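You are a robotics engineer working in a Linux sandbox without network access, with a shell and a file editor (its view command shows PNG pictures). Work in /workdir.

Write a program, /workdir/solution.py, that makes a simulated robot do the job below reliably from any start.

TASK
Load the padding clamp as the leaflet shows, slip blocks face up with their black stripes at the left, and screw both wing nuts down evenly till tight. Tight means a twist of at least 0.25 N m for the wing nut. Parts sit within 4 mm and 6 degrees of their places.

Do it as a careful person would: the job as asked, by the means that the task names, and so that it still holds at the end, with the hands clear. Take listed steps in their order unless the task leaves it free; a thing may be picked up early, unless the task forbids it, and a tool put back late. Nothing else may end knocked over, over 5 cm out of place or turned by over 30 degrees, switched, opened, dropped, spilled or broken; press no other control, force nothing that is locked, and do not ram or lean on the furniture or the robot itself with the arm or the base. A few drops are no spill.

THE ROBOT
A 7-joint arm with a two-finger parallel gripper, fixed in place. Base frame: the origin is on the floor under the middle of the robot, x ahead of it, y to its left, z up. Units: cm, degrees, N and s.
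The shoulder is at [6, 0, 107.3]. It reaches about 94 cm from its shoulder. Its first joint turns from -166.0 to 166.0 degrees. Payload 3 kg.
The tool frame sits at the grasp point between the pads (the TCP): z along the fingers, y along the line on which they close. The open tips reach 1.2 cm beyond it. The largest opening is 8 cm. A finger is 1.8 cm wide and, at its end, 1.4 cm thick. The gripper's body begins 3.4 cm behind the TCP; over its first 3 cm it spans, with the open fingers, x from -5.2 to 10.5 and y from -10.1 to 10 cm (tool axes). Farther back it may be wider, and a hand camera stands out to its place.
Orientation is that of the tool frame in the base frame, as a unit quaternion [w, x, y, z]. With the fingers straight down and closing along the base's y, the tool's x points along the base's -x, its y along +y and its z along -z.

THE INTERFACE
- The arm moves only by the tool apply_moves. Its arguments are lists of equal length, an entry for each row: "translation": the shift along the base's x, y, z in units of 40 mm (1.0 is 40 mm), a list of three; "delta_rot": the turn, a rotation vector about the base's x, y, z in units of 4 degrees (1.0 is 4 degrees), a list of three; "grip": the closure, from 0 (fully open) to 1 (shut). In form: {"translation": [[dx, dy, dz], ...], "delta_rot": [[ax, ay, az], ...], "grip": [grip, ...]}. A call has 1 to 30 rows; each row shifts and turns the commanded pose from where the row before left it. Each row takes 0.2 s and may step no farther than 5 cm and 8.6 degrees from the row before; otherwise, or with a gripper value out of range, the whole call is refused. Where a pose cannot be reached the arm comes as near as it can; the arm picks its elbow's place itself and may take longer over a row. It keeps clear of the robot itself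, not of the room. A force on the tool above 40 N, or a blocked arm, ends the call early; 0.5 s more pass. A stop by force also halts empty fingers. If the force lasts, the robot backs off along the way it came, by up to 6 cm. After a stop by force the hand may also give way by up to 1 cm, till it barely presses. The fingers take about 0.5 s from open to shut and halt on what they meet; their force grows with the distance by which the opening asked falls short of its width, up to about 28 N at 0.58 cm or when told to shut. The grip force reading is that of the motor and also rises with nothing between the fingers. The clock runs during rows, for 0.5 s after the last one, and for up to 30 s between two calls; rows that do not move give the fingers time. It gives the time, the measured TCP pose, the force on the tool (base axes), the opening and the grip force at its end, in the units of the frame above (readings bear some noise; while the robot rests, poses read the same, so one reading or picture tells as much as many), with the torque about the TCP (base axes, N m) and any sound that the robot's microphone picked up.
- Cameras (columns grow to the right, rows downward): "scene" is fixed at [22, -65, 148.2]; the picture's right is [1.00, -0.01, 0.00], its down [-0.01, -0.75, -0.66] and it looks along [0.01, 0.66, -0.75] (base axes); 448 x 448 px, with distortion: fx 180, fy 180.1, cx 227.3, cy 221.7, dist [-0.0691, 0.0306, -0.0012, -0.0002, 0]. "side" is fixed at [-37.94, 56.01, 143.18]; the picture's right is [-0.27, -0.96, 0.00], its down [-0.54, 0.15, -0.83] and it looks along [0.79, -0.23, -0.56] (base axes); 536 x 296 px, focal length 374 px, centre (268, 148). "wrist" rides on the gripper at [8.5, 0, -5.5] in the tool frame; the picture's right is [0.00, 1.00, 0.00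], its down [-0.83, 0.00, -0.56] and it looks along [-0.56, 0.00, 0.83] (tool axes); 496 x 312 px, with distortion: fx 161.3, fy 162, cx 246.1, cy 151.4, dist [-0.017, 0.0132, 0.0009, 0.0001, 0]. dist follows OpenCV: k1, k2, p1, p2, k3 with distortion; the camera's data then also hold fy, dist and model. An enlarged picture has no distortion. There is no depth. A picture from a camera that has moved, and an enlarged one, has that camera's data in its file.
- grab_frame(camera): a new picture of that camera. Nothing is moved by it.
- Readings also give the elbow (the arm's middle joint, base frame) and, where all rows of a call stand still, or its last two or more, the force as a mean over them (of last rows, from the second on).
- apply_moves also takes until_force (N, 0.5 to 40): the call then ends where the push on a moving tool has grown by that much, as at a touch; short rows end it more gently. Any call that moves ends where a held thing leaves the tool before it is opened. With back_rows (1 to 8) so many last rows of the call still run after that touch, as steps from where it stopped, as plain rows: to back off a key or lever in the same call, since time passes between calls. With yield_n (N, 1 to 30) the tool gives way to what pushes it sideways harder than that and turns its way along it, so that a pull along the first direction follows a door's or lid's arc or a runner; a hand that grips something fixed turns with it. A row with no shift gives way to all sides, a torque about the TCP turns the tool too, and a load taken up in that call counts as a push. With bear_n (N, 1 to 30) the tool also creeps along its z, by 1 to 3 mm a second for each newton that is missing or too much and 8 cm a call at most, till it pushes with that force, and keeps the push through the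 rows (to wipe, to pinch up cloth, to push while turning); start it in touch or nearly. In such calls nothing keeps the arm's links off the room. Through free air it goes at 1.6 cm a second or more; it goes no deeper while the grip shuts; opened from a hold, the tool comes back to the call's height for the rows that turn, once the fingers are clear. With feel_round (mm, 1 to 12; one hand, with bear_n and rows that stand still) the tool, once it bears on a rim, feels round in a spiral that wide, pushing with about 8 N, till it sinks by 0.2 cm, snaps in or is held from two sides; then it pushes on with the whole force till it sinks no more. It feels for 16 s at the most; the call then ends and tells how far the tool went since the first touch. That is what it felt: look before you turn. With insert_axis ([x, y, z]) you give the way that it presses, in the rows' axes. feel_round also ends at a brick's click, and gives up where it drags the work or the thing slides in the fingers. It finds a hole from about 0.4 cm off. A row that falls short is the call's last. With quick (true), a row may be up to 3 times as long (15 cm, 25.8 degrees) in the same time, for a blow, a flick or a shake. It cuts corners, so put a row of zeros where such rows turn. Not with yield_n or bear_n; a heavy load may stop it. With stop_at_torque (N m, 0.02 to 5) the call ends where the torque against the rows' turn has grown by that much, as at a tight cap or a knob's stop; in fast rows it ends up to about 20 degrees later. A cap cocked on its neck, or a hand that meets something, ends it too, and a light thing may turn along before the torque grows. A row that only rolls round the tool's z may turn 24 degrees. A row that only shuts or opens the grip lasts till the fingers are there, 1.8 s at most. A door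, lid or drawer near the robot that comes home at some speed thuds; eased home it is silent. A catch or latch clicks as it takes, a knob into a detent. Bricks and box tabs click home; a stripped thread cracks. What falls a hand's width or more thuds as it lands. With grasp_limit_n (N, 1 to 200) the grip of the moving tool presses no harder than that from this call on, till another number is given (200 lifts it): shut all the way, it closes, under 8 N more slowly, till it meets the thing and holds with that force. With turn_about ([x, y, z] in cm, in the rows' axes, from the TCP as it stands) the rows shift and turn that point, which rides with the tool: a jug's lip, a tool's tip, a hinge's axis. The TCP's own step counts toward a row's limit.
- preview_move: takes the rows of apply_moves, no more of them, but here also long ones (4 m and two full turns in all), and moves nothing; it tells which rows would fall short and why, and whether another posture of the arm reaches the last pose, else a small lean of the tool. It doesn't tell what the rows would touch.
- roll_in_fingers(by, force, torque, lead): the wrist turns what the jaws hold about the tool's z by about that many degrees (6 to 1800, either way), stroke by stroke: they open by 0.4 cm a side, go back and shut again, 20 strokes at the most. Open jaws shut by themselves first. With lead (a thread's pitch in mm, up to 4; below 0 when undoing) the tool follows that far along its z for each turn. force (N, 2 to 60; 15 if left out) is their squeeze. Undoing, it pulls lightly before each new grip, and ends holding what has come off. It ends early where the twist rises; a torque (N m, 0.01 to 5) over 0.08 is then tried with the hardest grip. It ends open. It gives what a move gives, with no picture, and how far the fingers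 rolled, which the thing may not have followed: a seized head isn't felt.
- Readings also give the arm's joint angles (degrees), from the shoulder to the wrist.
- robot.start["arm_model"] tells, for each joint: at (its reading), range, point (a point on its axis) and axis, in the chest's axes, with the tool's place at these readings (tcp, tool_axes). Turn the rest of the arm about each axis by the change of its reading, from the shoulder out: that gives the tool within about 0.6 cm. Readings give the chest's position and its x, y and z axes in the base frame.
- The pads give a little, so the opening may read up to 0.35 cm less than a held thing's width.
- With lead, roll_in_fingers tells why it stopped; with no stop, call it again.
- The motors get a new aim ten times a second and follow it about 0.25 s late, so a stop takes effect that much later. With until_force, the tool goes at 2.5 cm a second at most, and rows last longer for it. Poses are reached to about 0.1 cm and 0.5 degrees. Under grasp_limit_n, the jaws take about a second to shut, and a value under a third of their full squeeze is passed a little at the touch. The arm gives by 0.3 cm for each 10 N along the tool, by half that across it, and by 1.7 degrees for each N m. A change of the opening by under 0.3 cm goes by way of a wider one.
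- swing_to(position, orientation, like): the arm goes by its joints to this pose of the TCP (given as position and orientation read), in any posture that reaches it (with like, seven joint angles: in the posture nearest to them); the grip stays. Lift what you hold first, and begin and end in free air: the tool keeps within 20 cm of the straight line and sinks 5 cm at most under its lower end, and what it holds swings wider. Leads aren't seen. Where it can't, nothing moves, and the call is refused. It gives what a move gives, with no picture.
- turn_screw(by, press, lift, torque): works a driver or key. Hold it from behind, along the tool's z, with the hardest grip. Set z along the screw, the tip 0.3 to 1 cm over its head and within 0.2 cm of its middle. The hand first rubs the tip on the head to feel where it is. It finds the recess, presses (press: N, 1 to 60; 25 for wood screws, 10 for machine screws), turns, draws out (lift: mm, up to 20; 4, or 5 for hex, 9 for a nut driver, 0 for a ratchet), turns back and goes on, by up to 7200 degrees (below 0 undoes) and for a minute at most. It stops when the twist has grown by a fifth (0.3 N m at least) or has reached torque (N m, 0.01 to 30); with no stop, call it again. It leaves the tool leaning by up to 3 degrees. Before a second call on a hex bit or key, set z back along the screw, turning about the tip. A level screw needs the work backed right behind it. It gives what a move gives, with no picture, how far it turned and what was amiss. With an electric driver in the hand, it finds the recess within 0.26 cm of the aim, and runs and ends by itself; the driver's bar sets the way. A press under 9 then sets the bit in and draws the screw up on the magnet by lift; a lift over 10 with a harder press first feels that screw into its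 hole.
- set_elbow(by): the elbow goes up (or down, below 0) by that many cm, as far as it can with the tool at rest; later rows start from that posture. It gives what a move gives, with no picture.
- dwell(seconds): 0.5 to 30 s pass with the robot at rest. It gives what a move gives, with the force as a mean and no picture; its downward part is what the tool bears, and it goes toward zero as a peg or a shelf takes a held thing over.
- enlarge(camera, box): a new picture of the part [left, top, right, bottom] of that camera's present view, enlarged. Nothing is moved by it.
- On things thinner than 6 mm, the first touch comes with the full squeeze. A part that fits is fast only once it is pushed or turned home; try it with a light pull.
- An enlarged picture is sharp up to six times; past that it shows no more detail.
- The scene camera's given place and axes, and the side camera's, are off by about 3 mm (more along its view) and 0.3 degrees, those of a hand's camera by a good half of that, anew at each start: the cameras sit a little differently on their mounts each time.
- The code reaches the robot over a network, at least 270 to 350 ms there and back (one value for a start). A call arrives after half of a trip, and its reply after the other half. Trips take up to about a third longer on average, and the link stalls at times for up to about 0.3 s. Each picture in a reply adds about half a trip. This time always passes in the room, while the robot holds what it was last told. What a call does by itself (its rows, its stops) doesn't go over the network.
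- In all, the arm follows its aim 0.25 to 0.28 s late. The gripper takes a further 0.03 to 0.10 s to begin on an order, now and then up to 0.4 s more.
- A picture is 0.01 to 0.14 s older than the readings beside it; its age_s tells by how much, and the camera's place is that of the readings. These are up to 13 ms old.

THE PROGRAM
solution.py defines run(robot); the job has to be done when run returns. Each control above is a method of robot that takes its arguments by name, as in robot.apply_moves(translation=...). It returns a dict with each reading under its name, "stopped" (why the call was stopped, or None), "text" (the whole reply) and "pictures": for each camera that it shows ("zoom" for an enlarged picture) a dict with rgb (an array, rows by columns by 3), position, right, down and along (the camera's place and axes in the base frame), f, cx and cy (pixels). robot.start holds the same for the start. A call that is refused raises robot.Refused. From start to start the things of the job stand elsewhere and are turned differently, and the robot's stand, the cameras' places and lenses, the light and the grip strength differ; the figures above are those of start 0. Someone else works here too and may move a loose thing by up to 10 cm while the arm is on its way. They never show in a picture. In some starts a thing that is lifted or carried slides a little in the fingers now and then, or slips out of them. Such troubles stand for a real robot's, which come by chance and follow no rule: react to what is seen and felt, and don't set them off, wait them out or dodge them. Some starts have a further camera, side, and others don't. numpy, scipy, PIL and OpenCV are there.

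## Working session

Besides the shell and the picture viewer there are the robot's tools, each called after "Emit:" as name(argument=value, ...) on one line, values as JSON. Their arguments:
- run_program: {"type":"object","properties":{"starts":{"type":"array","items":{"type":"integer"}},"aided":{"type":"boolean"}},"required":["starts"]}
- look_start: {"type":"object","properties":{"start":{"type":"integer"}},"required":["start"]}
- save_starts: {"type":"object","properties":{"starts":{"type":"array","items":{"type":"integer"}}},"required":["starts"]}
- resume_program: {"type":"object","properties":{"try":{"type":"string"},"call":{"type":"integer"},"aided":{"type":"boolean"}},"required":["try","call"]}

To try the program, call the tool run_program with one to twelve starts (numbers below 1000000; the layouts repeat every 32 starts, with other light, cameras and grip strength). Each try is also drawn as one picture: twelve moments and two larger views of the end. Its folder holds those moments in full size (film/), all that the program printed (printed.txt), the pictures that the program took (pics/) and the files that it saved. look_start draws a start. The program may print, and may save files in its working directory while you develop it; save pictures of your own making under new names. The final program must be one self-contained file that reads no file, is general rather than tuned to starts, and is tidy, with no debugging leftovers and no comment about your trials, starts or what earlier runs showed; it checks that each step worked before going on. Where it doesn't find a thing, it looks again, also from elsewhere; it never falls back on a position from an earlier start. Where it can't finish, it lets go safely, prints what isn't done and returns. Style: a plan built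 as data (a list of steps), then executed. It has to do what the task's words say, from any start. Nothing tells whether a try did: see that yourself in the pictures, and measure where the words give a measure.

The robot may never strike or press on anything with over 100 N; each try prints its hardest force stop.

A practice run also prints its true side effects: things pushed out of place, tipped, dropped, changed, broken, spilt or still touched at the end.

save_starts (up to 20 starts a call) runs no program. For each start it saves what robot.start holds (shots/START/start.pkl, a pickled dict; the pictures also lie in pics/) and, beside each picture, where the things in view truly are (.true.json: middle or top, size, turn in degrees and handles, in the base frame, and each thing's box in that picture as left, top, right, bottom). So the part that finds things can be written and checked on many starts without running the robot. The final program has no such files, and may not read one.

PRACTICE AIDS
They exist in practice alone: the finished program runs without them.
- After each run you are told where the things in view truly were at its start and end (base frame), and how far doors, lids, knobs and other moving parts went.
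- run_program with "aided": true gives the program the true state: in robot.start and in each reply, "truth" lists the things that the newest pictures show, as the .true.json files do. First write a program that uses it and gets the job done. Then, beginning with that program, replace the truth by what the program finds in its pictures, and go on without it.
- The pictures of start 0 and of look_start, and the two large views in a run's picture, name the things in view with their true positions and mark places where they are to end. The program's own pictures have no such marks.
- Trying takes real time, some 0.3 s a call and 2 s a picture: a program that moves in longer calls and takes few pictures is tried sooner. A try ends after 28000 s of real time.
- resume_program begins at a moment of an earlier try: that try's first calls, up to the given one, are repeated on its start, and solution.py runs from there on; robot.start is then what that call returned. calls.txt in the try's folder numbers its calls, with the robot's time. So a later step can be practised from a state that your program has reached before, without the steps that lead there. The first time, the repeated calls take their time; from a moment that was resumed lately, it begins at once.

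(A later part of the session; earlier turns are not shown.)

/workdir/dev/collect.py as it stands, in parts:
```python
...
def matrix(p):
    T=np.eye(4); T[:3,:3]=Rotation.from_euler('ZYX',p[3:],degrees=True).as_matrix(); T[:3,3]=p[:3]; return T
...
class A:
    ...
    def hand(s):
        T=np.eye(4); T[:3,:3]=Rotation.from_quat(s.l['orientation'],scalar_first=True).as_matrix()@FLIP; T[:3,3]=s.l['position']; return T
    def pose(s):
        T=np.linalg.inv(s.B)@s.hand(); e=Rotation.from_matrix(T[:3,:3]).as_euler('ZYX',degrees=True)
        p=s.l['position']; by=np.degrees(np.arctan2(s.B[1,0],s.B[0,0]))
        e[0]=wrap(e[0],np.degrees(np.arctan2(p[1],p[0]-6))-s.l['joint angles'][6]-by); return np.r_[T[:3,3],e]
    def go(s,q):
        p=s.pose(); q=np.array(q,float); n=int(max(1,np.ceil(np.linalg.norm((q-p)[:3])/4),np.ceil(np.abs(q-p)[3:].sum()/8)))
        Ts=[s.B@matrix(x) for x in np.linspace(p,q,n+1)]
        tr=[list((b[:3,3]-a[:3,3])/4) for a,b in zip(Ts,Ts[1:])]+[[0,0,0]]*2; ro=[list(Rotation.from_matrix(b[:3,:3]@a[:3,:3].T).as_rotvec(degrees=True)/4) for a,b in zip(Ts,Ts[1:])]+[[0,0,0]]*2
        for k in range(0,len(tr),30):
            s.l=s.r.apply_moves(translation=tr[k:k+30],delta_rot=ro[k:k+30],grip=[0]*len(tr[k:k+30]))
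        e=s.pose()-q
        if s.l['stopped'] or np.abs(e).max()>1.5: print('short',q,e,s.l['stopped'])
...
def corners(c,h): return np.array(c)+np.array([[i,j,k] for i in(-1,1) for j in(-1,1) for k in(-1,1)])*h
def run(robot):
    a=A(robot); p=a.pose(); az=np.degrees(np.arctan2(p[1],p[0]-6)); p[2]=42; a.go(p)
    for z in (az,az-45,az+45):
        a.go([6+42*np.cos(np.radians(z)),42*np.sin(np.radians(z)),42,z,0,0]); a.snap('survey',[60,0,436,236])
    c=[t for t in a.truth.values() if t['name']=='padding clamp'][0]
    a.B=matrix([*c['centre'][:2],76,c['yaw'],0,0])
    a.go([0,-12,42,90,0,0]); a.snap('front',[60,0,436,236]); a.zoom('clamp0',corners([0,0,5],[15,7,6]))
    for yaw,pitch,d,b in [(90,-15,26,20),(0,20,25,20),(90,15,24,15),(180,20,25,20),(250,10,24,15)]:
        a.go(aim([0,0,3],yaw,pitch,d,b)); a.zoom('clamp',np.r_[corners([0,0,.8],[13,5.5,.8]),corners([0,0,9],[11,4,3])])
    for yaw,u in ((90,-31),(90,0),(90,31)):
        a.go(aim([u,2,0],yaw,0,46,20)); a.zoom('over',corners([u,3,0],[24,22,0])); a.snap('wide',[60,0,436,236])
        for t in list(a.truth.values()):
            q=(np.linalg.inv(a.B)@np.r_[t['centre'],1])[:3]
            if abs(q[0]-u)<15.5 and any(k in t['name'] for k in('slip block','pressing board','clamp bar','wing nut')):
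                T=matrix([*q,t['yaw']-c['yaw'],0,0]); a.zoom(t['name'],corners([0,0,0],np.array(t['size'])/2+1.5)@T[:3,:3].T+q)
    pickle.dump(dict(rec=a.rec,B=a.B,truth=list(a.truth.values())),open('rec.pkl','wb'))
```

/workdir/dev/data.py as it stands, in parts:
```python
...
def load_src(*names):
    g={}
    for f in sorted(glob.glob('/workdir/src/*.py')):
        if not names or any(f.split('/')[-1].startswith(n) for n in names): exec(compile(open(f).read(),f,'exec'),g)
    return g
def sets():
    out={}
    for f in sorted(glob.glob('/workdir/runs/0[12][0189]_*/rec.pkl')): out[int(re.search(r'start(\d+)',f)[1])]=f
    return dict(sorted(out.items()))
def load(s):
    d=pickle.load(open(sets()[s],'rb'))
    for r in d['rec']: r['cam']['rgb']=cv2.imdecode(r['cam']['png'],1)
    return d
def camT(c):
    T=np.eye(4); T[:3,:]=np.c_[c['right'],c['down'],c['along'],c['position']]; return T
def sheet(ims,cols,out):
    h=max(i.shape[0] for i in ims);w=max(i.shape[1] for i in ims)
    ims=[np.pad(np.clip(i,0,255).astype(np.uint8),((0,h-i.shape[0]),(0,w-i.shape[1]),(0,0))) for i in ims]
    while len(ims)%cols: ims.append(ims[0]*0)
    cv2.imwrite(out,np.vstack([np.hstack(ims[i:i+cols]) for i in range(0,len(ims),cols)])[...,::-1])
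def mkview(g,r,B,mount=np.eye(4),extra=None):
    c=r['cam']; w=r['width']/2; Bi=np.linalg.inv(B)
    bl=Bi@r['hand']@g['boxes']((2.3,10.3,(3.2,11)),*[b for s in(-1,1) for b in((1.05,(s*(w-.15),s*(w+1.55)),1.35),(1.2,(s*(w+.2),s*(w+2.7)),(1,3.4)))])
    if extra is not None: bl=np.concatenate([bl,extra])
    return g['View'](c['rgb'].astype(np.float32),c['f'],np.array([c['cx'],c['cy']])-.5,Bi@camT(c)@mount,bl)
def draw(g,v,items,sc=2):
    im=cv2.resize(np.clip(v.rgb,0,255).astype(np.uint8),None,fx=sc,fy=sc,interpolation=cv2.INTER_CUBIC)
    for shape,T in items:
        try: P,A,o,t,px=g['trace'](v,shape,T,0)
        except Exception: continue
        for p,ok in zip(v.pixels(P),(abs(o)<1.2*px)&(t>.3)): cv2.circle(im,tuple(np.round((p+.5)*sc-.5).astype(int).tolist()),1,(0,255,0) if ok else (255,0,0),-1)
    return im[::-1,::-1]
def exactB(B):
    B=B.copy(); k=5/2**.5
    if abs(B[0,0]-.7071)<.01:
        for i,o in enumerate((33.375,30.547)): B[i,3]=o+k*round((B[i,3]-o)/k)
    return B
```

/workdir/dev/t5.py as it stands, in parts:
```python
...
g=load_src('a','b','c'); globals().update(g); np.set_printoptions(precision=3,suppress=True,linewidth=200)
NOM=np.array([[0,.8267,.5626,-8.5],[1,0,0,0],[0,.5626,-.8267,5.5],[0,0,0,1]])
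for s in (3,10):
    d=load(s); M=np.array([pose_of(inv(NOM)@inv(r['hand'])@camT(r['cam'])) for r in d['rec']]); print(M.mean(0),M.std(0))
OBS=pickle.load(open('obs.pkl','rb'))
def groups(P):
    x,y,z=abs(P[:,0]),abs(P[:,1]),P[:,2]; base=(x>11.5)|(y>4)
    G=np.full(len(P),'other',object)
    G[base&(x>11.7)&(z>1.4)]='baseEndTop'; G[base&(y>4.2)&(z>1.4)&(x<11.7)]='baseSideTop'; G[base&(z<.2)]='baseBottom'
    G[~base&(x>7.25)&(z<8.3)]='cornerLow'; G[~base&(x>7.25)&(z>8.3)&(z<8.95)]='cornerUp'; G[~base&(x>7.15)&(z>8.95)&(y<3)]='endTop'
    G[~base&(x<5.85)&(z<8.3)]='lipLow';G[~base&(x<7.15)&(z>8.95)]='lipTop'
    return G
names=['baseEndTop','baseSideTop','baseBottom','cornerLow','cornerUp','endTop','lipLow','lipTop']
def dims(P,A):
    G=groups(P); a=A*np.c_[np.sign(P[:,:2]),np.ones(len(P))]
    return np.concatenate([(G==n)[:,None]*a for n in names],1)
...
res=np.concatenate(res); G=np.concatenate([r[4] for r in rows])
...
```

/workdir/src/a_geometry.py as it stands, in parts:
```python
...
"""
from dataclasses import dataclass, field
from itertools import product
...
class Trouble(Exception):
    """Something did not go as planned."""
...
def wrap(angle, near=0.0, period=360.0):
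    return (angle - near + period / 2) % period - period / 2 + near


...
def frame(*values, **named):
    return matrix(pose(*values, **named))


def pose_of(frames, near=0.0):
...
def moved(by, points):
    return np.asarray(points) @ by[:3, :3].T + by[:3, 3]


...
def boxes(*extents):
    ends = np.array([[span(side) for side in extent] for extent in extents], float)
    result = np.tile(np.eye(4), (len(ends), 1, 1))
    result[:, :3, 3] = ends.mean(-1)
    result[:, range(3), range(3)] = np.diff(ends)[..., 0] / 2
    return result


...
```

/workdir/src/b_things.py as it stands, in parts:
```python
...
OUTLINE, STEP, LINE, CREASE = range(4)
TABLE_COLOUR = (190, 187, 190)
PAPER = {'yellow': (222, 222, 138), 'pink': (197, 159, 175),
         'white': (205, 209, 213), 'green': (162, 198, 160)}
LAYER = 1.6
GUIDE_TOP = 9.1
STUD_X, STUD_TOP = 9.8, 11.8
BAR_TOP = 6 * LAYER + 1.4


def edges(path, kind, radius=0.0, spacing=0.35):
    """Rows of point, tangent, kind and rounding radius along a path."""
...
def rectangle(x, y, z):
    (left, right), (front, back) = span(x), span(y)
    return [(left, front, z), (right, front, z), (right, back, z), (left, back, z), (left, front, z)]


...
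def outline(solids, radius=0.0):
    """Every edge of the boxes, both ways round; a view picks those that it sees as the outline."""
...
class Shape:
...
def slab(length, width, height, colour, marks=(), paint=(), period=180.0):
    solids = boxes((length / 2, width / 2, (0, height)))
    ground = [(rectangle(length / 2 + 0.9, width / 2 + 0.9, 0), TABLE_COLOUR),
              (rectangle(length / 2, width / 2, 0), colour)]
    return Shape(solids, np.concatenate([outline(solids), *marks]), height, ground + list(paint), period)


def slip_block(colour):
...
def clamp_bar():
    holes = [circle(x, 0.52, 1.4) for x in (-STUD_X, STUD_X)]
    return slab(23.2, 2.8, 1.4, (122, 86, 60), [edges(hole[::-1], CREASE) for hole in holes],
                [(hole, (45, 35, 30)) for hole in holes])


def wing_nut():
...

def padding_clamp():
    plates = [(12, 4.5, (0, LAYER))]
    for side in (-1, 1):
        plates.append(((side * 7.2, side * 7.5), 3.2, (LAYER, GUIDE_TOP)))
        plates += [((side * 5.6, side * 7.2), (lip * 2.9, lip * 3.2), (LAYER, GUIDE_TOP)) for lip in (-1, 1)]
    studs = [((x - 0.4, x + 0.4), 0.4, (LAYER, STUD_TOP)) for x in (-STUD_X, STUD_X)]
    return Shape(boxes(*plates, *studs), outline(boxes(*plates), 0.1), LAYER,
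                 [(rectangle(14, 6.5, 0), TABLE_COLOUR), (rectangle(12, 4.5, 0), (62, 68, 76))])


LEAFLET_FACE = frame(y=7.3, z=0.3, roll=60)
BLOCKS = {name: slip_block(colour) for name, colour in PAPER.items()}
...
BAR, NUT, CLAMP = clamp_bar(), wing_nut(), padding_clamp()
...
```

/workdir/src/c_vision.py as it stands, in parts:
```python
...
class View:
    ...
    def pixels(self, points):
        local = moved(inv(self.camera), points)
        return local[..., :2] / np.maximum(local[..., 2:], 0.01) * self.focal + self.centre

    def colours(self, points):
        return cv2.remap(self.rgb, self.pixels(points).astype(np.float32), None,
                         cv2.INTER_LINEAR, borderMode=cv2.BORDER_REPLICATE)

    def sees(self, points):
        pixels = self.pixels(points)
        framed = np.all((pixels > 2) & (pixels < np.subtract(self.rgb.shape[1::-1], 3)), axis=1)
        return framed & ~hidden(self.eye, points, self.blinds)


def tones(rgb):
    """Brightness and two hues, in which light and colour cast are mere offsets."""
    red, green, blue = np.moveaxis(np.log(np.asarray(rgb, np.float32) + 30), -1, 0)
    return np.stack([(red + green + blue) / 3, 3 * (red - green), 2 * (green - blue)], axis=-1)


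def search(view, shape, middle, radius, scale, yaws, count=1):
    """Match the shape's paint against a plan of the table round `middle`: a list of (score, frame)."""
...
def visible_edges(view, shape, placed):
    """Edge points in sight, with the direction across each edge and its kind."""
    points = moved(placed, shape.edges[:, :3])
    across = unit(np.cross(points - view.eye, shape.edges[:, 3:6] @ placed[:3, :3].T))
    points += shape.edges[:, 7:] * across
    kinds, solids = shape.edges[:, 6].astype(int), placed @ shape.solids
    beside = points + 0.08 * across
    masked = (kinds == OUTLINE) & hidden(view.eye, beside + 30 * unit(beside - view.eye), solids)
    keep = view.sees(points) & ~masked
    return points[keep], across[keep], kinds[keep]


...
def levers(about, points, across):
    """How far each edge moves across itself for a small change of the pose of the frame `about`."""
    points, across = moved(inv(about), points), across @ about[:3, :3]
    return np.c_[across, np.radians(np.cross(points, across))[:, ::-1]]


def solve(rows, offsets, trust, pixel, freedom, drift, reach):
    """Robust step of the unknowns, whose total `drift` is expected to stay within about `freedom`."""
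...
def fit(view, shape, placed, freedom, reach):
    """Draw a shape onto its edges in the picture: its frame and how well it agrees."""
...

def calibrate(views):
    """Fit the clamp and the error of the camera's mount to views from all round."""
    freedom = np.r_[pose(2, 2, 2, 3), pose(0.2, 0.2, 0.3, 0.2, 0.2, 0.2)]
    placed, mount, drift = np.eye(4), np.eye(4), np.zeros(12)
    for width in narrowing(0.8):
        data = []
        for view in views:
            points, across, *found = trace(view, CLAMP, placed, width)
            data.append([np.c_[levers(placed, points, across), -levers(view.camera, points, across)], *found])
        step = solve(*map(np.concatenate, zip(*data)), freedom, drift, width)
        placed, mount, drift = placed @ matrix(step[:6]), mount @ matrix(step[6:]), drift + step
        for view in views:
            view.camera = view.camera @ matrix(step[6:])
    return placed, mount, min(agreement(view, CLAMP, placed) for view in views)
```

View /workdir/dev/m1.png

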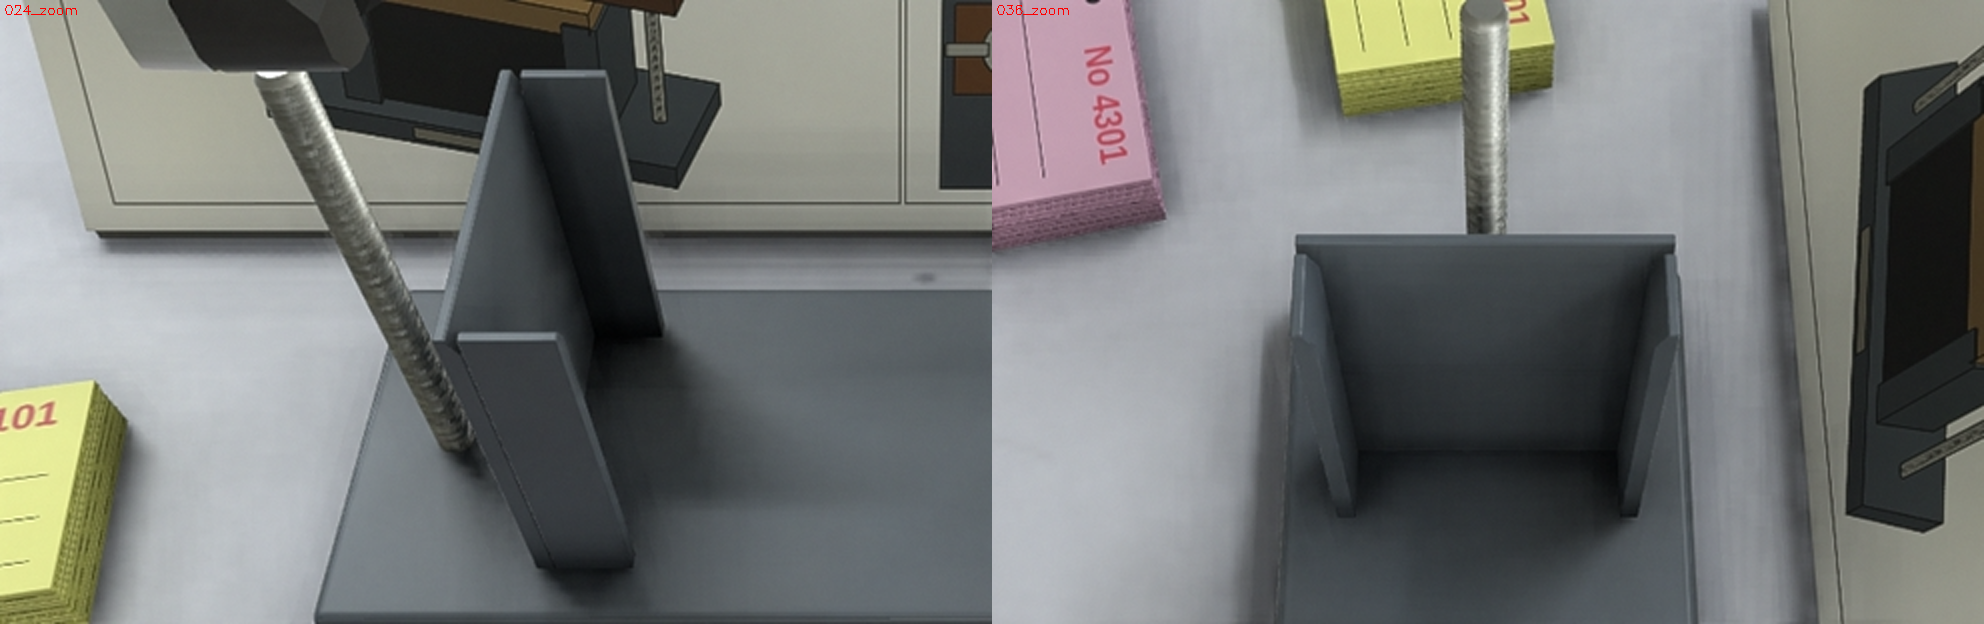

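```bash
cd /workdir; python3 - <<'EOF'
s=open('dev/collect.py').read()
s=s[:s.index("def run(")]+'''
NOM=np.array([[0,.8267,.5626,-8.5],[1,0,0,0],[0,.5626,-.8267,5.5],[0,0,0,1]])
def vec(T): return np.round(np.r_[T[:3,3],Rotation.from_matrix(T[:3,:3]).as_euler('ZYX',degrees=True)],2).tolist()
def run(robot):
    a=A(robot); f=open('log.txt','w')
    def cam():
        r=robot.enlarge(camera='wrist',box=[200,100,280,150]); c=r['pictures']['zoom']; T=np.eye(4); T[:3,:]=np.c_[c['right'],c['down'],c['along'],c['position']]; return T@np.linalg.inv(NOM),r
    p=a.pose(); p[2]=42; a.go(p)
    a.B=matrix([47.5,37.6,76,-45,0,0])
    for q in [(0,-12,42,90,0,0),(0,0,20,0,0,0),(0,0,20,90,0,0),(0,0,20,180,0,0),(0,0,20,0,0,0),(0,0,19,0,0,0),(0,0,20,180,0,0),(-25,-5,15,180,0,0),(25,-8,15,0,0,0),(0,0,20,0,0,0)]:
        a.go(q); h0=a.hand(); c0,r=cam(); a.l=robot.dwell(seconds=1.5); h1=a.hand(); c1,r=cam()
        print(q[:4],'settle',vec(np.linalg.inv(h0)@h1),'cam',vec(np.linalg.inv(h1)@c1),'base',np.round(c1[:3,3]-h1[:3,3],2),file=f)
    print(r.keys(),file=f)
'''
open('solution.py','w').write(s)
EOF
```

```text
(no output)
```

Emit:
run_program(starts=[10], aided=true)

```text
start 10: the program ran to its end; ended at 74 s after 41 calls; force stops 0; side effects: none; picture: runs/024_start10/film.png
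truly, at the start (base frame, cm): yellow slip block middle [28.5, 55.4, 76.8], turned -38.0 degrees; pink slip block middle [24.1, 46.1, 76.8], turned -30.0 degrees; white slip block middle [59.5, 13.8, 76.8], turned -38.0 degrees; green slip block middle [64.7, 22.0, 76.8], turned -42.0 degrees; plywood pressing board middle [83.5, 24.4, 76.8], turned 135.0 degrees; brown clamp bar middle [42.9, 29.7, 76.7], turned -49.0 degrees; wing nut middle [29.3, 66.7, 77.0], turned -53.0 degrees; wing nut middle [18.1, 64.8, 77.0], turned 35.0 degrees; padding clamp middle [47.5, 37.6, 81.9], turned -45.0 degrees
truly, at the end (base frame, cm): yellow slip block middle [28.5, 55.4, 76.8], turned -38.0 degrees; pink slip block middle [24.1, 46.1, 76.8], turned -30.0 degrees; white slip block middle [59.5, 13.8, 76.8], turned -38.0 degrees; green slip block middle [64.7, 22.0, 76.8], turned -42.0 degrees; plywood pressing board middle [83.5, 24.4, 76.8], turned 135.0 degrees; brown clamp bar middle [42.9, 29.7, 76.7], turned -49.0 degrees; wing nut middle [29.3, 66.7, 77.0], turned -53.0 degrees; wing nut middle [18.1, 64.8, 77.0], turned 35.0 degrees; padding clamp middle [47.5, 37.6, 81.9], turned -45.0 degrees; leaflet middle [59.0, 49.2, 89.3], turned -45.0 degrees; red wrapped booklet pack middle [70.3, 63.8, 98.1], turned 135.0 degrees; red wrapped booklet pack middle [70.4, 63.9, 94.7], turned 135.0 degrees; red wrapped booklet pack middle [70.1, 63.9, 91.3], turned 133.0 degrees; red wrapped booklet pack middle [70.0, 64.1, 87.9], turned 135.0 degrees; red wrapped booklet pack middle [70.0, 64.0, 84.5], turned 132.0 degrees; red wrapped booklet pack middle [70.3, 64.0, 81.1], turned 132.0 degrees
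```

```bash
cd /workdir; cat runs/024*/log.txt
```

```text
(0, -12, 42, 90) settle [0.0, -0.0, 0.0, -0.11, 0.0, -0.0] cam [0.06, 0.05, -0.0, 0.02, -0.04, 0.0] base [ 0.01  0.07 -0.  ]
(0, 0, 20, 0) settle [0.01, -0.01, 0.01, 0.0, 0.0, -0.0] cam [-0.02, 0.06, -0.02, -0.02, -0.04, 0.12] base [ 0.03  0.06 -0.02]
(0, 0, 20, 90) settle [0.0, 0.0, 0.0, -0.0, 0.0, -0.0] cam [0.05, -0.0, -0.01, -0.08, -0.0, -0.05] base [ 0.03  0.03 -0.01]
(0, 0, 20, 180) settle [0.01, -0.01, 0.0, 0.0, 0.0, 0.0] cam [0.04, -0.07, 0.01, 0.01, 0.03, -0.12] base [0.02 0.08 0.01]
(0, 0, 20, 0) settle [0.01, 0.01, -0.01, -0.0, 0.0, -0.0] cam [-0.04, 0.06, 0.01, -0.02, -0.07, 0.11] base [0.01 0.07 0.01]
(0, 0, 19, 0) settle [-0.01, 0.01, 0.0, -0.0, 0.0, 0.0] cam [-0.04, 0.03, -0.0, -0.03, 0.06, 0.07] base [-0.01  0.05 -0.  ]
(0, 0, 20, 180) settle [0.0, 0.0, 0.0, 0.0, 0.0, -0.0] cam [0.02, -0.09, 0.0, 0.05, 0.01, -0.02] base [0.05 0.08 0.  ]
(-25, -5, 15, 180) settle [-0.02, -0.01, -0.0, 0.0, 0.0, -0.0] cam [0.0, -0.09, -0.02, 0.05, 0.01, -0.01] base [ 0.06  0.06 -0.02]
(25, -8, 15, 0) settle [-0.01, 0.01, -0.0, -0.0, 0.0, 0.0] cam [-0.02, 0.05, -0.0, 0.01, -0.09, 0.05] base [ 0.02  0.05 -0.  ]
(0, 0, 20, 0) settle [0.03, 0.0, 0.0, -0.0, 0.0, 0.0] cam [-0.04, 0.07, -0.01, 0.06, -0.03, 0.09] base [ 0.02  0.07 -0.01]
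dict_keys(['stopped', 'text', '6.18 times; it has an f, cx and cy of its own', 'truth', 'pictures'])
```

```bash
cd /workdir/dev; cat > t6.py <<'EOF'
exec(open('t5.py').read().split("rows=[[")[0].replace("for s in (3,10)","for s in ()"))
S=[s for s in sets() if s not in(9,19,25)]
XS={}
for mode in ('cam','hand','mix'):
    def fix(P,A,o,px,cam,hand):
        new=cam
        if mode=='hand': new=hand@NOM
        if mode=='mix': h=cam@inv(NOM); h[:3,3]=hand[:3,3]; new=h@NOM
        o=o+dot(moved(new@inv(cam),P)-P,A)
        return dims(P,A),np.c_[-levers(cam,P,A),levers(np.eye(4),P,A)[:,[0,1,3,4,5]]],o,px
    rows=[[np.concatenate(x) for x in zip(*[fix(*v) for v in row])] for row in OBS]
    K=3*len(names); n=11; N=K+n*len(rows); x=np.zeros(N)
    for it in range(8):
        H=np.diag(np.r_[[100.]*K,[4]*(N-K)]); b=np.zeros(N); res=[]
        for i,(D,L,o,px) in enumerate(rows):
            idx=np.r_[0:K,K+n*i+np.arange(n)]; J=np.c_[D,L]; r=(o-J@x[idx])/px; w=(1/(1+(r/.5)**2) if it else 1)/(px*.5)**2; res.append(r)
            H[np.ix_(idx,idx)]+=J.T*w@J; b[idx]+=J.T*w@o
        x=np.linalg.solve(H,b)
    X=XS[mode]=x[K:].reshape(-1,n); print(mode,np.median(abs(np.concatenate(res)))); print(X.mean(0),X.std(0),sep='\n')
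for s,a,b in zip(S,XS['cam'],XS['hand']): print(s,a[6:].round(2),b[6:].round(2))
EOF
python3 t6.py
```

```text
cam 0.18539350634185486
[ 0.015  0.058 -0.146  0.036 -0.005  0.036  0.027  0.017 -0.042  0.042  0.126]
[0.093 0.092 0.2   0.185 0.123 0.114 0.055 0.066 0.174 0.1   0.16 ]
hand 0.22262335234124028
[ 0.024  0.04  -0.112 -0.026  0.008  0.06   0.005  0.014  0.032  0.043  0.096]
[0.104 0.095 0.205 0.283 0.147 0.165 0.014 0.012 0.27  0.139 0.207]
mix 0.1873071687488917
[ 0.021  0.041 -0.121 -0.055  0.01   0.039  0.004  0.015  0.047  0.006  0.116]
[0.105 0.09  0.201 0.211 0.123 0.126 0.02  0.018 0.201 0.12  0.159]
3 [ 0.03 -0.06 -0.05 -0.01  0.1 ] [ 0.02  0.02 -0.04  0.12  0.01]
4 [ 0.01  0.06 -0.31  0.13  0.35] [-0.01  0.02 -0.35  0.14  0.41]
5 [ 0.01  0.11 -0.07  0.08  0.17] [ 0.01  0.02 -0.18  0.16  0.15]
6 [ 0.05  0.01 -0.23  0.1   0.27] [ 0.01  0.03 -0.53  0.24  0.3 ]
8 [ 0.09  0.07 -0.03  0.05  0.01] [-0.01  0.    0.35 -0.06 -0.01]
10 [-0.02  0.09 -0.15  0.03  0.27] [ 0.02  0.03  0.04 -0.03  0.3 ]
11 [ 0.12  0.   -0.18 -0.    0.28] [-0.02  0.02  0.05 -0.23  0.34]
12 [ 0.04 -0.   -0.16  0.09  0.02] [-0.01  0.02  0.19 -0.03 -0.06]
14 [ 0.1  -0.02  0.04  0.03  0.07] [0.02 0.02 0.08 0.18 0.12]
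15 [-0.07  0.02  0.09  0.01  0.03] [ 0.01 -0.   -0.49  0.34 -0.28]
16 [-0.12 -0.05 -0.03  0.12 -0.05] [ 0.03  0.03 -0.03  0.09 -0.  ]
18 [ 0.    0.08 -0.44  0.29 -0.01] [ 0.02 -0.01 -0.02  0.05  0.02]
20 [ 0.05 -0.1   0.13 -0.01 -0.02] [ 0.01  0.03 -0.07  0.11  0.07]
21 [ 0.09  0.06  0.08 -0.01 -0.08] [ 0.    0.    0.11  0.03 -0.22]
23 [ 0.06  0.09  0.27 -0.06  0.32] [-0.02  0.02  0.07  0.06  0.4 ]
24 [ 0.02 -0.01  0.05  0.05  0.13] [ 0.    0.01  0.25 -0.1   0.02]
27 [ 0.   -0.1  -0.12  0.17 -0.08] [ 0.02 -0.01  0.36  0.02 -0.17]
28 [ 0.05 -0.05  0.15 -0.09  0.11] [-0.01  0.01  0.39 -0.1   0.02]
29 [ 0.01  0.11  0.18 -0.17  0.5 ] [-0.01  0.01  0.43 -0.16  0.4 ]
```

```bash
cd /workdir; python3 - <<'EOF'
import re
p='src/b_things.py'; s=open(p).read()
a=s.index("def padding_clamp():"); b=s.index("LEAFLET_FACE =")
s=s[:a]+'''def padding_clamp():
    base = boxes((12, 4.5, (0, LAYER)))
    walls = boxes(*[((side * 7.1, side * 7.42), 3.2, (LAYER, GUIDE_TOP)) for side in (-1, 1)],
                  *[((side * 5.6, side * 7.1), (lip * 2.87, lip * 3.22), (LAYER, GUIDE_TOP))
                    for side, lip in product((-1, 1), repeat=2)])
    studs = boxes(*[((x - 0.4, x + 0.4), 0.4, (LAYER, STUD_TOP)) for x in (-STUD_X, STUD_X)])
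    return Shape(np.concatenate([base, walls, studs]), np.concatenate([outline(base, 0.28), outline(walls, 0.08)]),
                 LAYER, [(rectangle(13.5, 6, 0), TABLE_COLOUR), (rectangle(12, 4.5, 0), (62, 68, 76))])


'''+s[b:]
open(p,'w').write(s)
p='src/c_vision.py'; s=open(p).read()
s=s.replace("beside = points + 0.08 * across","beside = points + (0.03 + 0.45 * shape.edges[:, 7:]) * across")
s=s.replace("pose(2, 2, 2, 3), pose(0.2, 0.2, 0.3, 0.2, 0.2, 0.2)","pose(2, 2, 0, 3), pose(0.15, 0.15, 0.25, 0.1, 0.1, 0.1)")
open(p,'w').write(s)
p='dev/data.py'; s=open(p).read()
s=s.replace("Bi@camT(c)@mount","Bi@r['hand']@NOM@mount").replace("def mkview","NOM=np.array([[0,.8267,.5626,-8.5],[1,0,0,0],[0,.5626,-.8267,5.5],[0,0,0,1]])\ndef mkview")
open(p,'w').write(s)
EOF
cd dev; cat > t2.py <<'EOF'
from data import *
import time,sys
g=load_src('a','b','c'); globals().update(g); np.set_printoptions(precision=2,suppress=True,linewidth=200)
cal={};ims=[];E=[]
for s in sets():
    d=load(s); B=exactB(d['B']); B0=frame(z=76); out=[]; t0=time.time()
    for r in d['rec']:
        if r['tag']!='survey': continue
        v=mkview(g,r,B0); mid=moved(inv(B0)@r['hand'],[12,0,0])*[1,1,0]; good=bad=(0,0)
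        for sc,T in search(v,CLAMP,mid,50,1.5,range(0,180,5),8):
            try: T,q=fit(v,CLAMP,T,pose(3,3,0,8),2.5)
            except Trouble: continue
            e=pose_of(inv(B)@B0@T)
            if norm(e[:2])<1 and abs(wrap(e[3],0,180))<3: good=max(good,(q,sc))
            else: bad=max(bad,(q,sc))
        out.append('%.2f/%.2f x %.2f/%.2f |'%(*good,*bad))
    t1=time.time()
    vs=[mkview(g,r,B) for r in d['rec'] if r['tag']=='clamp']
    T,M,q=calibrate(vs); cal[s]=(B@T,M); E.append(np.r_[pose_of(T)[[0,1,3]],pose_of(M)])
    print(s,*out,pose_of(T)[[0,1,3]],'%.2f'%q)
    lf=[t for t in d['truth'] if t['name']=='leaflet'][0]; L=frame(*lf['centre'][:2],76,lf['yaw'])@frame(y=-16.83)
    if s in (3,9,23):
        v=mkview(g,[r for r in d['rec'] if r['tag']=='wide'][1],L@LEAFLET_FACE,M); X,Y=np.meshgrid(np.arange(-25,25,.1),np.arange(33,-3,-.1)); ims.append(v.colours(np.stack([X,Y,0*X],-1)))
print(np.mean(E,0),np.std(E,0))
sheet(ims,3,'m1.png'); pickle.dump(cal,open('cal.pkl','wb'))
EOF
python3 t2.py
```

```text
3 0.88/0.50 x 0.77/0.44 | 0.00/0.00 x 0.65/0.44 | 0.87/0.57 x 0.40/0.49 | [0.01 0.03 0.1 ] 0.78
4 0.90/0.63 x 0.77/0.52 | 0.70/0.52 x 0.27/0.46 | 0.00/0.00 x 0.29/0.48 | [-0.03  0.01 -0.06] 0.67
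5 0.94/0.61 x 0.37/0.50 | 0.00/0.00 x 0.30/0.54 | 0.00/0.00 x 0.36/0.57 | [-0.01  0.02 -0.05] 0.72
6 0.00/0.00 x 0.34/0.50 | 0.00/0.00 x 0.24/0.53 | 0.74/0.57 x 0.39/0.52 | [-0.02  0.04  0.22] 0.69
8 0.00/0.00 x 0.32/0.54 | 0.00/0.00 x 0.25/0.50 | 0.92/0.60 x 0.45/0.49 | [-0.  -0.   0.1] 0.69
9 0.69/0.62 x 0.48/0.47 | 0.84/0.62 x 0.84/0.50 | 0.00/0.00 x 0.45/0.46 | [ 0.02  0.   -0.11] 0.68
10 0.75/0.50 x 0.40/0.50 | 0.00/0.00 x 0.25/0.49 | 0.82/0.57 x 0.53/0.47 | [ 0.02  0.03 -0.06] 0.75
11 0.00/0.00 x 0.28/0.53 | 0.00/0.00 x 0.24/0.50 | 0.92/0.54 x 0.41/0.52 | [0.01 0.03 0.03] 0.75
12 0.00/0.00 x 0.39/0.55 | 0.00/0.00 x 0.23/0.53 | 0.85/0.57 x 0.33/0.52 | [-0.01  0.02  0.03] 0.75
14 0.70/0.62 x 0.57/0.45 | 0.66/0.52 x 0.39/0.50 | 0.00/0.00 x 0.36/0.47 | [0.   0.02 0.12] 0.69
15 0.92/0.59 x 0.77/0.51 | 0.00/0.00 x 0.30/0.48 | 0.90/0.56 x 0.40/0.51 | [-0.02  0.02 -0.07] 0.75
16 0.79/0.55 x 0.49/0.49 | 0.00/0.00 x 0.31/0.51 | 0.00/0.00 x 0.41/0.48 | [ 0.01  0.03 -0.26] 0.61
18 0.83/0.49 x 0.60/0.55 | 0.00/0.00 x 0.30/0.50 | 0.89/0.43 x 0.60/0.44 | [0.02 0.   0.03] 0.75
19 0.00/0.00 x 0.54/0.51 | 0.70/0.56 x 0.35/0.54 | 0.00/0.00 x 0.34/0.43 | [-0.02  0.04  0.14] 0.63
20 0.88/0.60 x 0.50/0.48 | 0.73/0.49 x 0.35/0.53 | 0.00/0.00 x 0.35/0.50 | [-0.    0.04  0.02] 0.77
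21 0.92/0.57 x 0.74/0.49 | 0.00/0.00 x 0.26/0.47 | 0.88/0.56 x 0.40/0.50 | [-0.    0.01  0.05] 0.75
23 0.79/0.55 x 0.56/0.49 | 0.00/0.00 x 0.47/0.52 | 0.00/0.00 x 0.37/0.49 | [-0.02  0.04 -0.03] 0.61
24 0.77/0.59 x 0.30/0.55 | 0.00/0.00 x 0.40/0.55 | 0.00/0.00 x 0.38/0.52 | [0.01 0.01 0.03] 0.68
25 0.78/0.55 x 0.52/0.48 | 0.93/0.53 x 0.64/0.44 | 0.00/0.00 x 0.54/0.53 | [ 0.01 -0.04 -0.05] 0.71
27 0.87/0.48 x 0.58/0.51 | 0.00/0.00 x 0.27/0.53 | 0.89/0.59 x 0.51/0.48 | [ 0.03 -0.    0.13] 0.76
28 0.00/0.00 x 0.42/0.54 | 0.00/0.00 x 0.29/0.48 | 0.90/0.58 x 0.41/0.53 | [-0.    0.02 -0.  ] 0.81
29 0.68/0.56 x 0.54/0.47 | 0.83/0.53 x 0.40/0.50 | 0.00/0.00 x 0.44/0.50 | [-0.01  0.01  0.05] 0.68
[-0.    0.02  0.02  0.04 -0.03 -0.   -0.01 -0.01 -0.02] [0.02 0.02 0.1  0.12 0.08 0.2  0.04 0.04 0.05]
```

View /workdir/dev/m1.png

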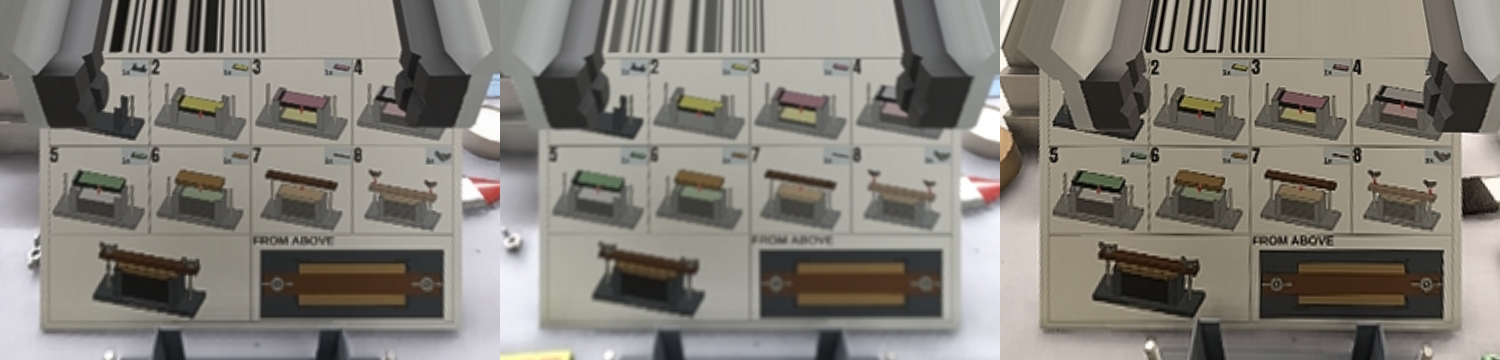

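```bash
cd /workdir; python3 - <<'EOF'
p='src/b_things.py'; s=open(p).read()
a=s.index("LEAFLET_FACE =")
s=s[:a]+'''def leaflet():
    card, foot = boxes((21, (0, 30.2), (-0.3, 0))), boxes((21, (7.4, 26.5), (0, 0.3)))
    rim, panel = rectangle(21, (0, 30.2), 0), rectangle((1.0, 19.3), (1.2, 8.05), 0)
    return Shape(np.concatenate([LEAFLET_FACE @ card, foot]),
                 np.concatenate([edges(moved(LEAFLET_FACE, rim), CREASE, spacing=0.8),
                                 edges(moved(LEAFLET_FACE, panel[::-1]), STEP)]))


BLOCKS = {name: slip_block(colour) for name, colour in PAPER.items()}
BOARD = slab(14, 5.4, LAYER, (175, 143, 98))
BAR, NUT, CLAMP, LEAFLET = clamp_bar(), wing_nut(), padding_clamp(), leaflet()
'''
s=s.replace("BAR_TOP = 6 * LAYER + 1.4\n","BAR_TOP = 6 * LAYER + 1.4\nLEAFLET_FACE = frame(y=7.3, z=0.3, roll=60)\n")
open(p,'w').write(s)
p='src/c_vision.py'; s=open(p).read()
s=s.replace("def calibrate(views):",'''def best_fit(view, shape, guesses, freedom, reach):
    best = guesses[0], 0.0
    for guess in guesses:
        with suppress(Trouble):
            best = max(best, fit(view, shape, guess, freedom, reach), key=lambda result: result[1])
    return best


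def hue(view, points):
    points = points[view.sees(points)]
    if not len(points):
        raise Trouble('a thing is out of sight')
    return np.median(tones(view.colours(points[None]))[0, :, 1:], axis=0)


def spread(box):
    """Points over the top of a box."""
    return moved(box, list(product(np.linspace(-0.9, 0.9, 15), np.linspace(-0.8, 0.8, 7), [1])))


def calibrate(views):''')
open(p,'w').write(s)
p='src/a_geometry.py'; s=open(p).read()
s=s.replace("from dataclasses","from contextlib import suppress\nfrom dataclasses")
open(p,'w').write(s)
EOF
cd dev; cat > t7.py <<'EOF'
from data import *
import time,sys,collections
g=load_src('a','b','c'); globals().update(g); np.set_printoptions(precision=2,suppress=True,linewidth=200)
cal=pickle.load(open('cal.pkl','rb')); R=collections.defaultdict(list); F=collections.defaultdict(list); ims=[]
SH={**{k+' slip block':v for k,v in BLOCKS.items()},'plywood pressing board':BOARD,'brown clamp bar':BAR,'wing nut':NUT}
if len(sys.argv)>1: SH={k:v for k,v in SH.items() if any(a in k for a in sys.argv[1:])}
for s in sets():
    if s in(19,25): continue
    d=load(s); B,M=cal[s]; B=exactB(d['B']); t0=time.time()
    tr=lambda t: inv(B)@frame(*t['centre'][:2],76,t['yaw'])
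    L=tr([t for t in d['truth'] if t['name']=='leaflet'][0])@frame(y=-16.83)
    v=mkview(g,[r for r in d['rec'] if r['tag']=='over'][1],B,M,CLAMP.solids)
    T,q=best_fit(v,LEAFLET,[frame(x) for x in np.arange(-6,7,1.5)],pose(2,1,0,3),1.2); R['leaflet'].append([0,q,*pose_of(inv(L)@T)[[0,1,3]],0,0])
    table=hue(v,spread(boxes((25,(-15,5),0))[0]))
    for r,u in zip([r for r in d['rec'] if r['tag']=='over'],(-31,0,31)):
        bl=np.concatenate([CLAMP.solids,T@LEAFLET.solids]); v=mkview(g,r,B,M,bl)
        for name,sh in SH.items():
            trs=[tr(t) for t in r['truth'] if t['name']==name]
            if sh is NUT:
                v=mkview(g,r,B,M,np.concatenate([bl]+[tr(t)@(BAR if 'bar' in t['name'] else BOARD).solids for t in r['truth'] if any(k in t['name'] for k in('slip block','pressing board','clamp bar'))]))
                C=search(v,sh,[u,3,0],26,7,[0],4)
            else: C=search(v,sh,[u,3,0],33,2.5,np.arange(0,sh.period,7.5))
            for sc,P in C:
                t=min(trs,key=lambda t:norm((t-P)[:2,3])); e=pose_of(inv(t)@P)
                if norm(e[:2])<1 and (sh is NUT or abs(wrap(e[3],0,sh.period))<8):
                    if abs(t[0,3]-u)>15.5: continue
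                    zs=[mkview(g,z,B,M,bl) for z in d['rec'] if z['tag']==name]; z=min(zs,key=lambda z:norm(z.pixels(t[:3,3])-[248,156]))
                    if sh is NUT: Q,q=best_fit(z,sh,[P@frame(yaw=y) for y in range(0,180,15)],pose(1,1,0,20),.3)
                    else: Q,q=best_fit(z,sh,[P],pose(2,2,0,10),.55)
                    e=pose_of(inv(t)@Q); e[3]=wrap(e[3],0,sh.period); h=hue(z,spread(Q@sh.solids[0]))-table-(tones(sh.paint[1][1])-tones(TABLE_COLOUR))[1:]
                    R[name].append([sc,q,*(Q-t)[:2,3],e[3],*h])
                    if norm(e[:2])>.2 or abs(e[3])>(5 if sh is NUT else 1.2): print(s,name,sc,q,e[[0,1,3]]); ims.append(draw(g,z,[(sh,Q)],1))
                else: F[name].append((round(float(sc),2),s,*P[:2,3].round().tolist(),round(float(norm(e[:2])))))
print('time',time.time()-t0)
for k,a in R.items(): a=np.array(a); print(k,len(a),'\n min',a.min(0),'max',a.max(0),'\n mean',a.mean(0),'std',a.std(0),'\n false',sorted(F[k])[::-1][:4])
if ims: sheet(ims[:12],3,'m1.png')
EOF
python3 t7.py
```

```text
5 brown clamp bar 0.7567496 0.39348949062759714 [-0.03 -0.44  3.06]
6 plywood pressing board 0.87926453 0.8347699176889812 [ 0.25 -0.04  0.54]
11 wing nut 0.8317331 0.7151928319960584 [-0.19  0.1   0.48]
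18 plywood pressing board 0.8625112 0.7337402866155355 [ 0.79 -0.   -0.31]
20 brown clamp bar 0.82259357 0.37380658226240304 [-0.1  -0.46 -2.47]
21 brown clamp bar 0.82133305 0.3730138728534995 [ 0.04 -0.48  2.99]
23 plywood pressing board 0.63354385 0.5147686618745495 [-0.09  0.69  0.28]
time 10.371562004089355
leaflet 20 
 min [ 0.    0.92 -0.19 -0.02 -0.56  0.    0.  ] max [0.   0.95 0.13 0.15 0.4  0.   0.  ] 
 mean [ 0.    0.94 -0.07  0.06 -0.23  0.    0.  ] std [0.   0.01 0.07 0.05 0.21 0.   0.  ] 
 false []
yellow slip block 20 
 min [ 0.78  0.91 -0.09 -0.06 -0.57  0.02 -0.1 ] max [0.86 0.95 0.1  0.1  0.54 0.05 0.08] 
 mean [ 0.82  0.94  0.01 -0.   -0.15  0.03  0.01] std [0.02 0.01 0.06 0.05 0.31 0.01 0.04] 
 false [(0.71, 29, -23.0, -0.0, 2), (0.71, 16, -23.0, -0.0, 2), (0.68, 10, -24.0, -1.0, 2), (0.67, 18, 39.0, 7.0, 68)]
pink slip block 20 
 min [ 0.74  0.9  -0.1  -0.07 -0.61  0.02  0.  ] max [0.85 0.99 0.09 0.09 0.43 0.04 0.02] 
 mean [ 0.81  0.95  0.    0.01 -0.03  0.03  0.01] std [0.03 0.02 0.05 0.04 0.32 0.01 0.  ] 
 false [(0.65, 20, -21.0, -11.0, 2), (0.62, 24, -21.0, -11.0, 2), (0.61, 15, -24.0, -12.0, 2), (0.58, 28, -24.0, -10.0, 3)]
wing nut 40 
 min [ 0.53  0.51 -0.1  -0.07 -1.39 -0.06 -0.04] max [0.86 0.8  0.13 0.21 2.75 0.07 0.11] 
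 mean [0.74 0.65 0.02 0.04 0.08 0.03 0.05] std [0.08 0.06 0.05 0.06 0.74 0.03 0.04] 
 false [(0.54, 20, -51.0, 18.0, 19), (0.53, 14, 48.0, 22.0, 78), (0.53, 8, 48.0, 22.0, 75), (0.53, 4, 48.0, 21.0, 77)]
brown clamp bar 20 
 min [ 0.76  0.37 -0.1  -0.47 -2.47 -0.03 -0.07] max [ 0.93  0.97  0.1   0.05  3.06  0.04 -0.01] 
 mean [ 0.86  0.79  0.01 -0.07  0.13  0.01 -0.03] std [0.05 0.19 0.06 0.17 1.15 0.02 0.02] 
 false [(0.77, 16, 11.0, -11.0, 2), (0.65, 23, -11.0, -9.0, 3), (0.64, 18, 11.0, -11.0, 3), (0.53, 8, 11.0, -9.0, 7)]
green slip block 20 
 min [ 0.72  0.82 -0.06 -0.06 -0.55  0.02 -0.03] max [0.83 0.96 0.1  0.14 0.44 0.06 0.01] 
 mean [ 0.78  0.9   0.02  0.01 -0.03  0.03 -0.01] std [0.02 0.03 0.05 0.05 0.27 0.01 0.01] 
 false [(0.55, 28, -24.0, 1.0, 48), (0.55, 5, -22.0, -0.0, 50), (0.54, 23, -23.0, -2.0, 48), (0.54, 3, -21.0, -0.0, 43)]
plywood pressing board 20 
 min [ 0.63  0.51 -0.09 -0.78 -0.79 -0.   -0.06] max [0.93 0.98 0.1  0.25 0.88 0.04 0.04] 
 mean [ 0.81  0.82  0.02 -0.07  0.04  0.01 -0.02] std [0.08 0.13 0.06 0.24 0.38 0.01 0.02] 
 false [(0.56, 29, -2.0, -11.0, 43), (0.56, 27, 7.0, -10.0, 33), (0.56, 18, 12.0, -11.0, 33), (0.56, 15, -2.0, -10.0, 41)]
white slip block 11 
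 min [ 0.73  0.89 -0.09 -0.05 -0.75  0.03 -0.  ] max [0.81 0.99 0.12 0.11 0.58 0.05 0.01] 
 mean [ 0.76  0.96  0.    0.01 -0.06  0.04  0.  ] std [0.02 0.03 0.06 0.05 0.36 0.01 0.  ] 
 false [(0.78, 27, 37.0, -5.0, 12), (0.76, 28, 30.0, -10.0, 12), (0.74, 15, 38.0, -7.0, 12), (0.73, 23, 33.0, -7.0, 12)]
```

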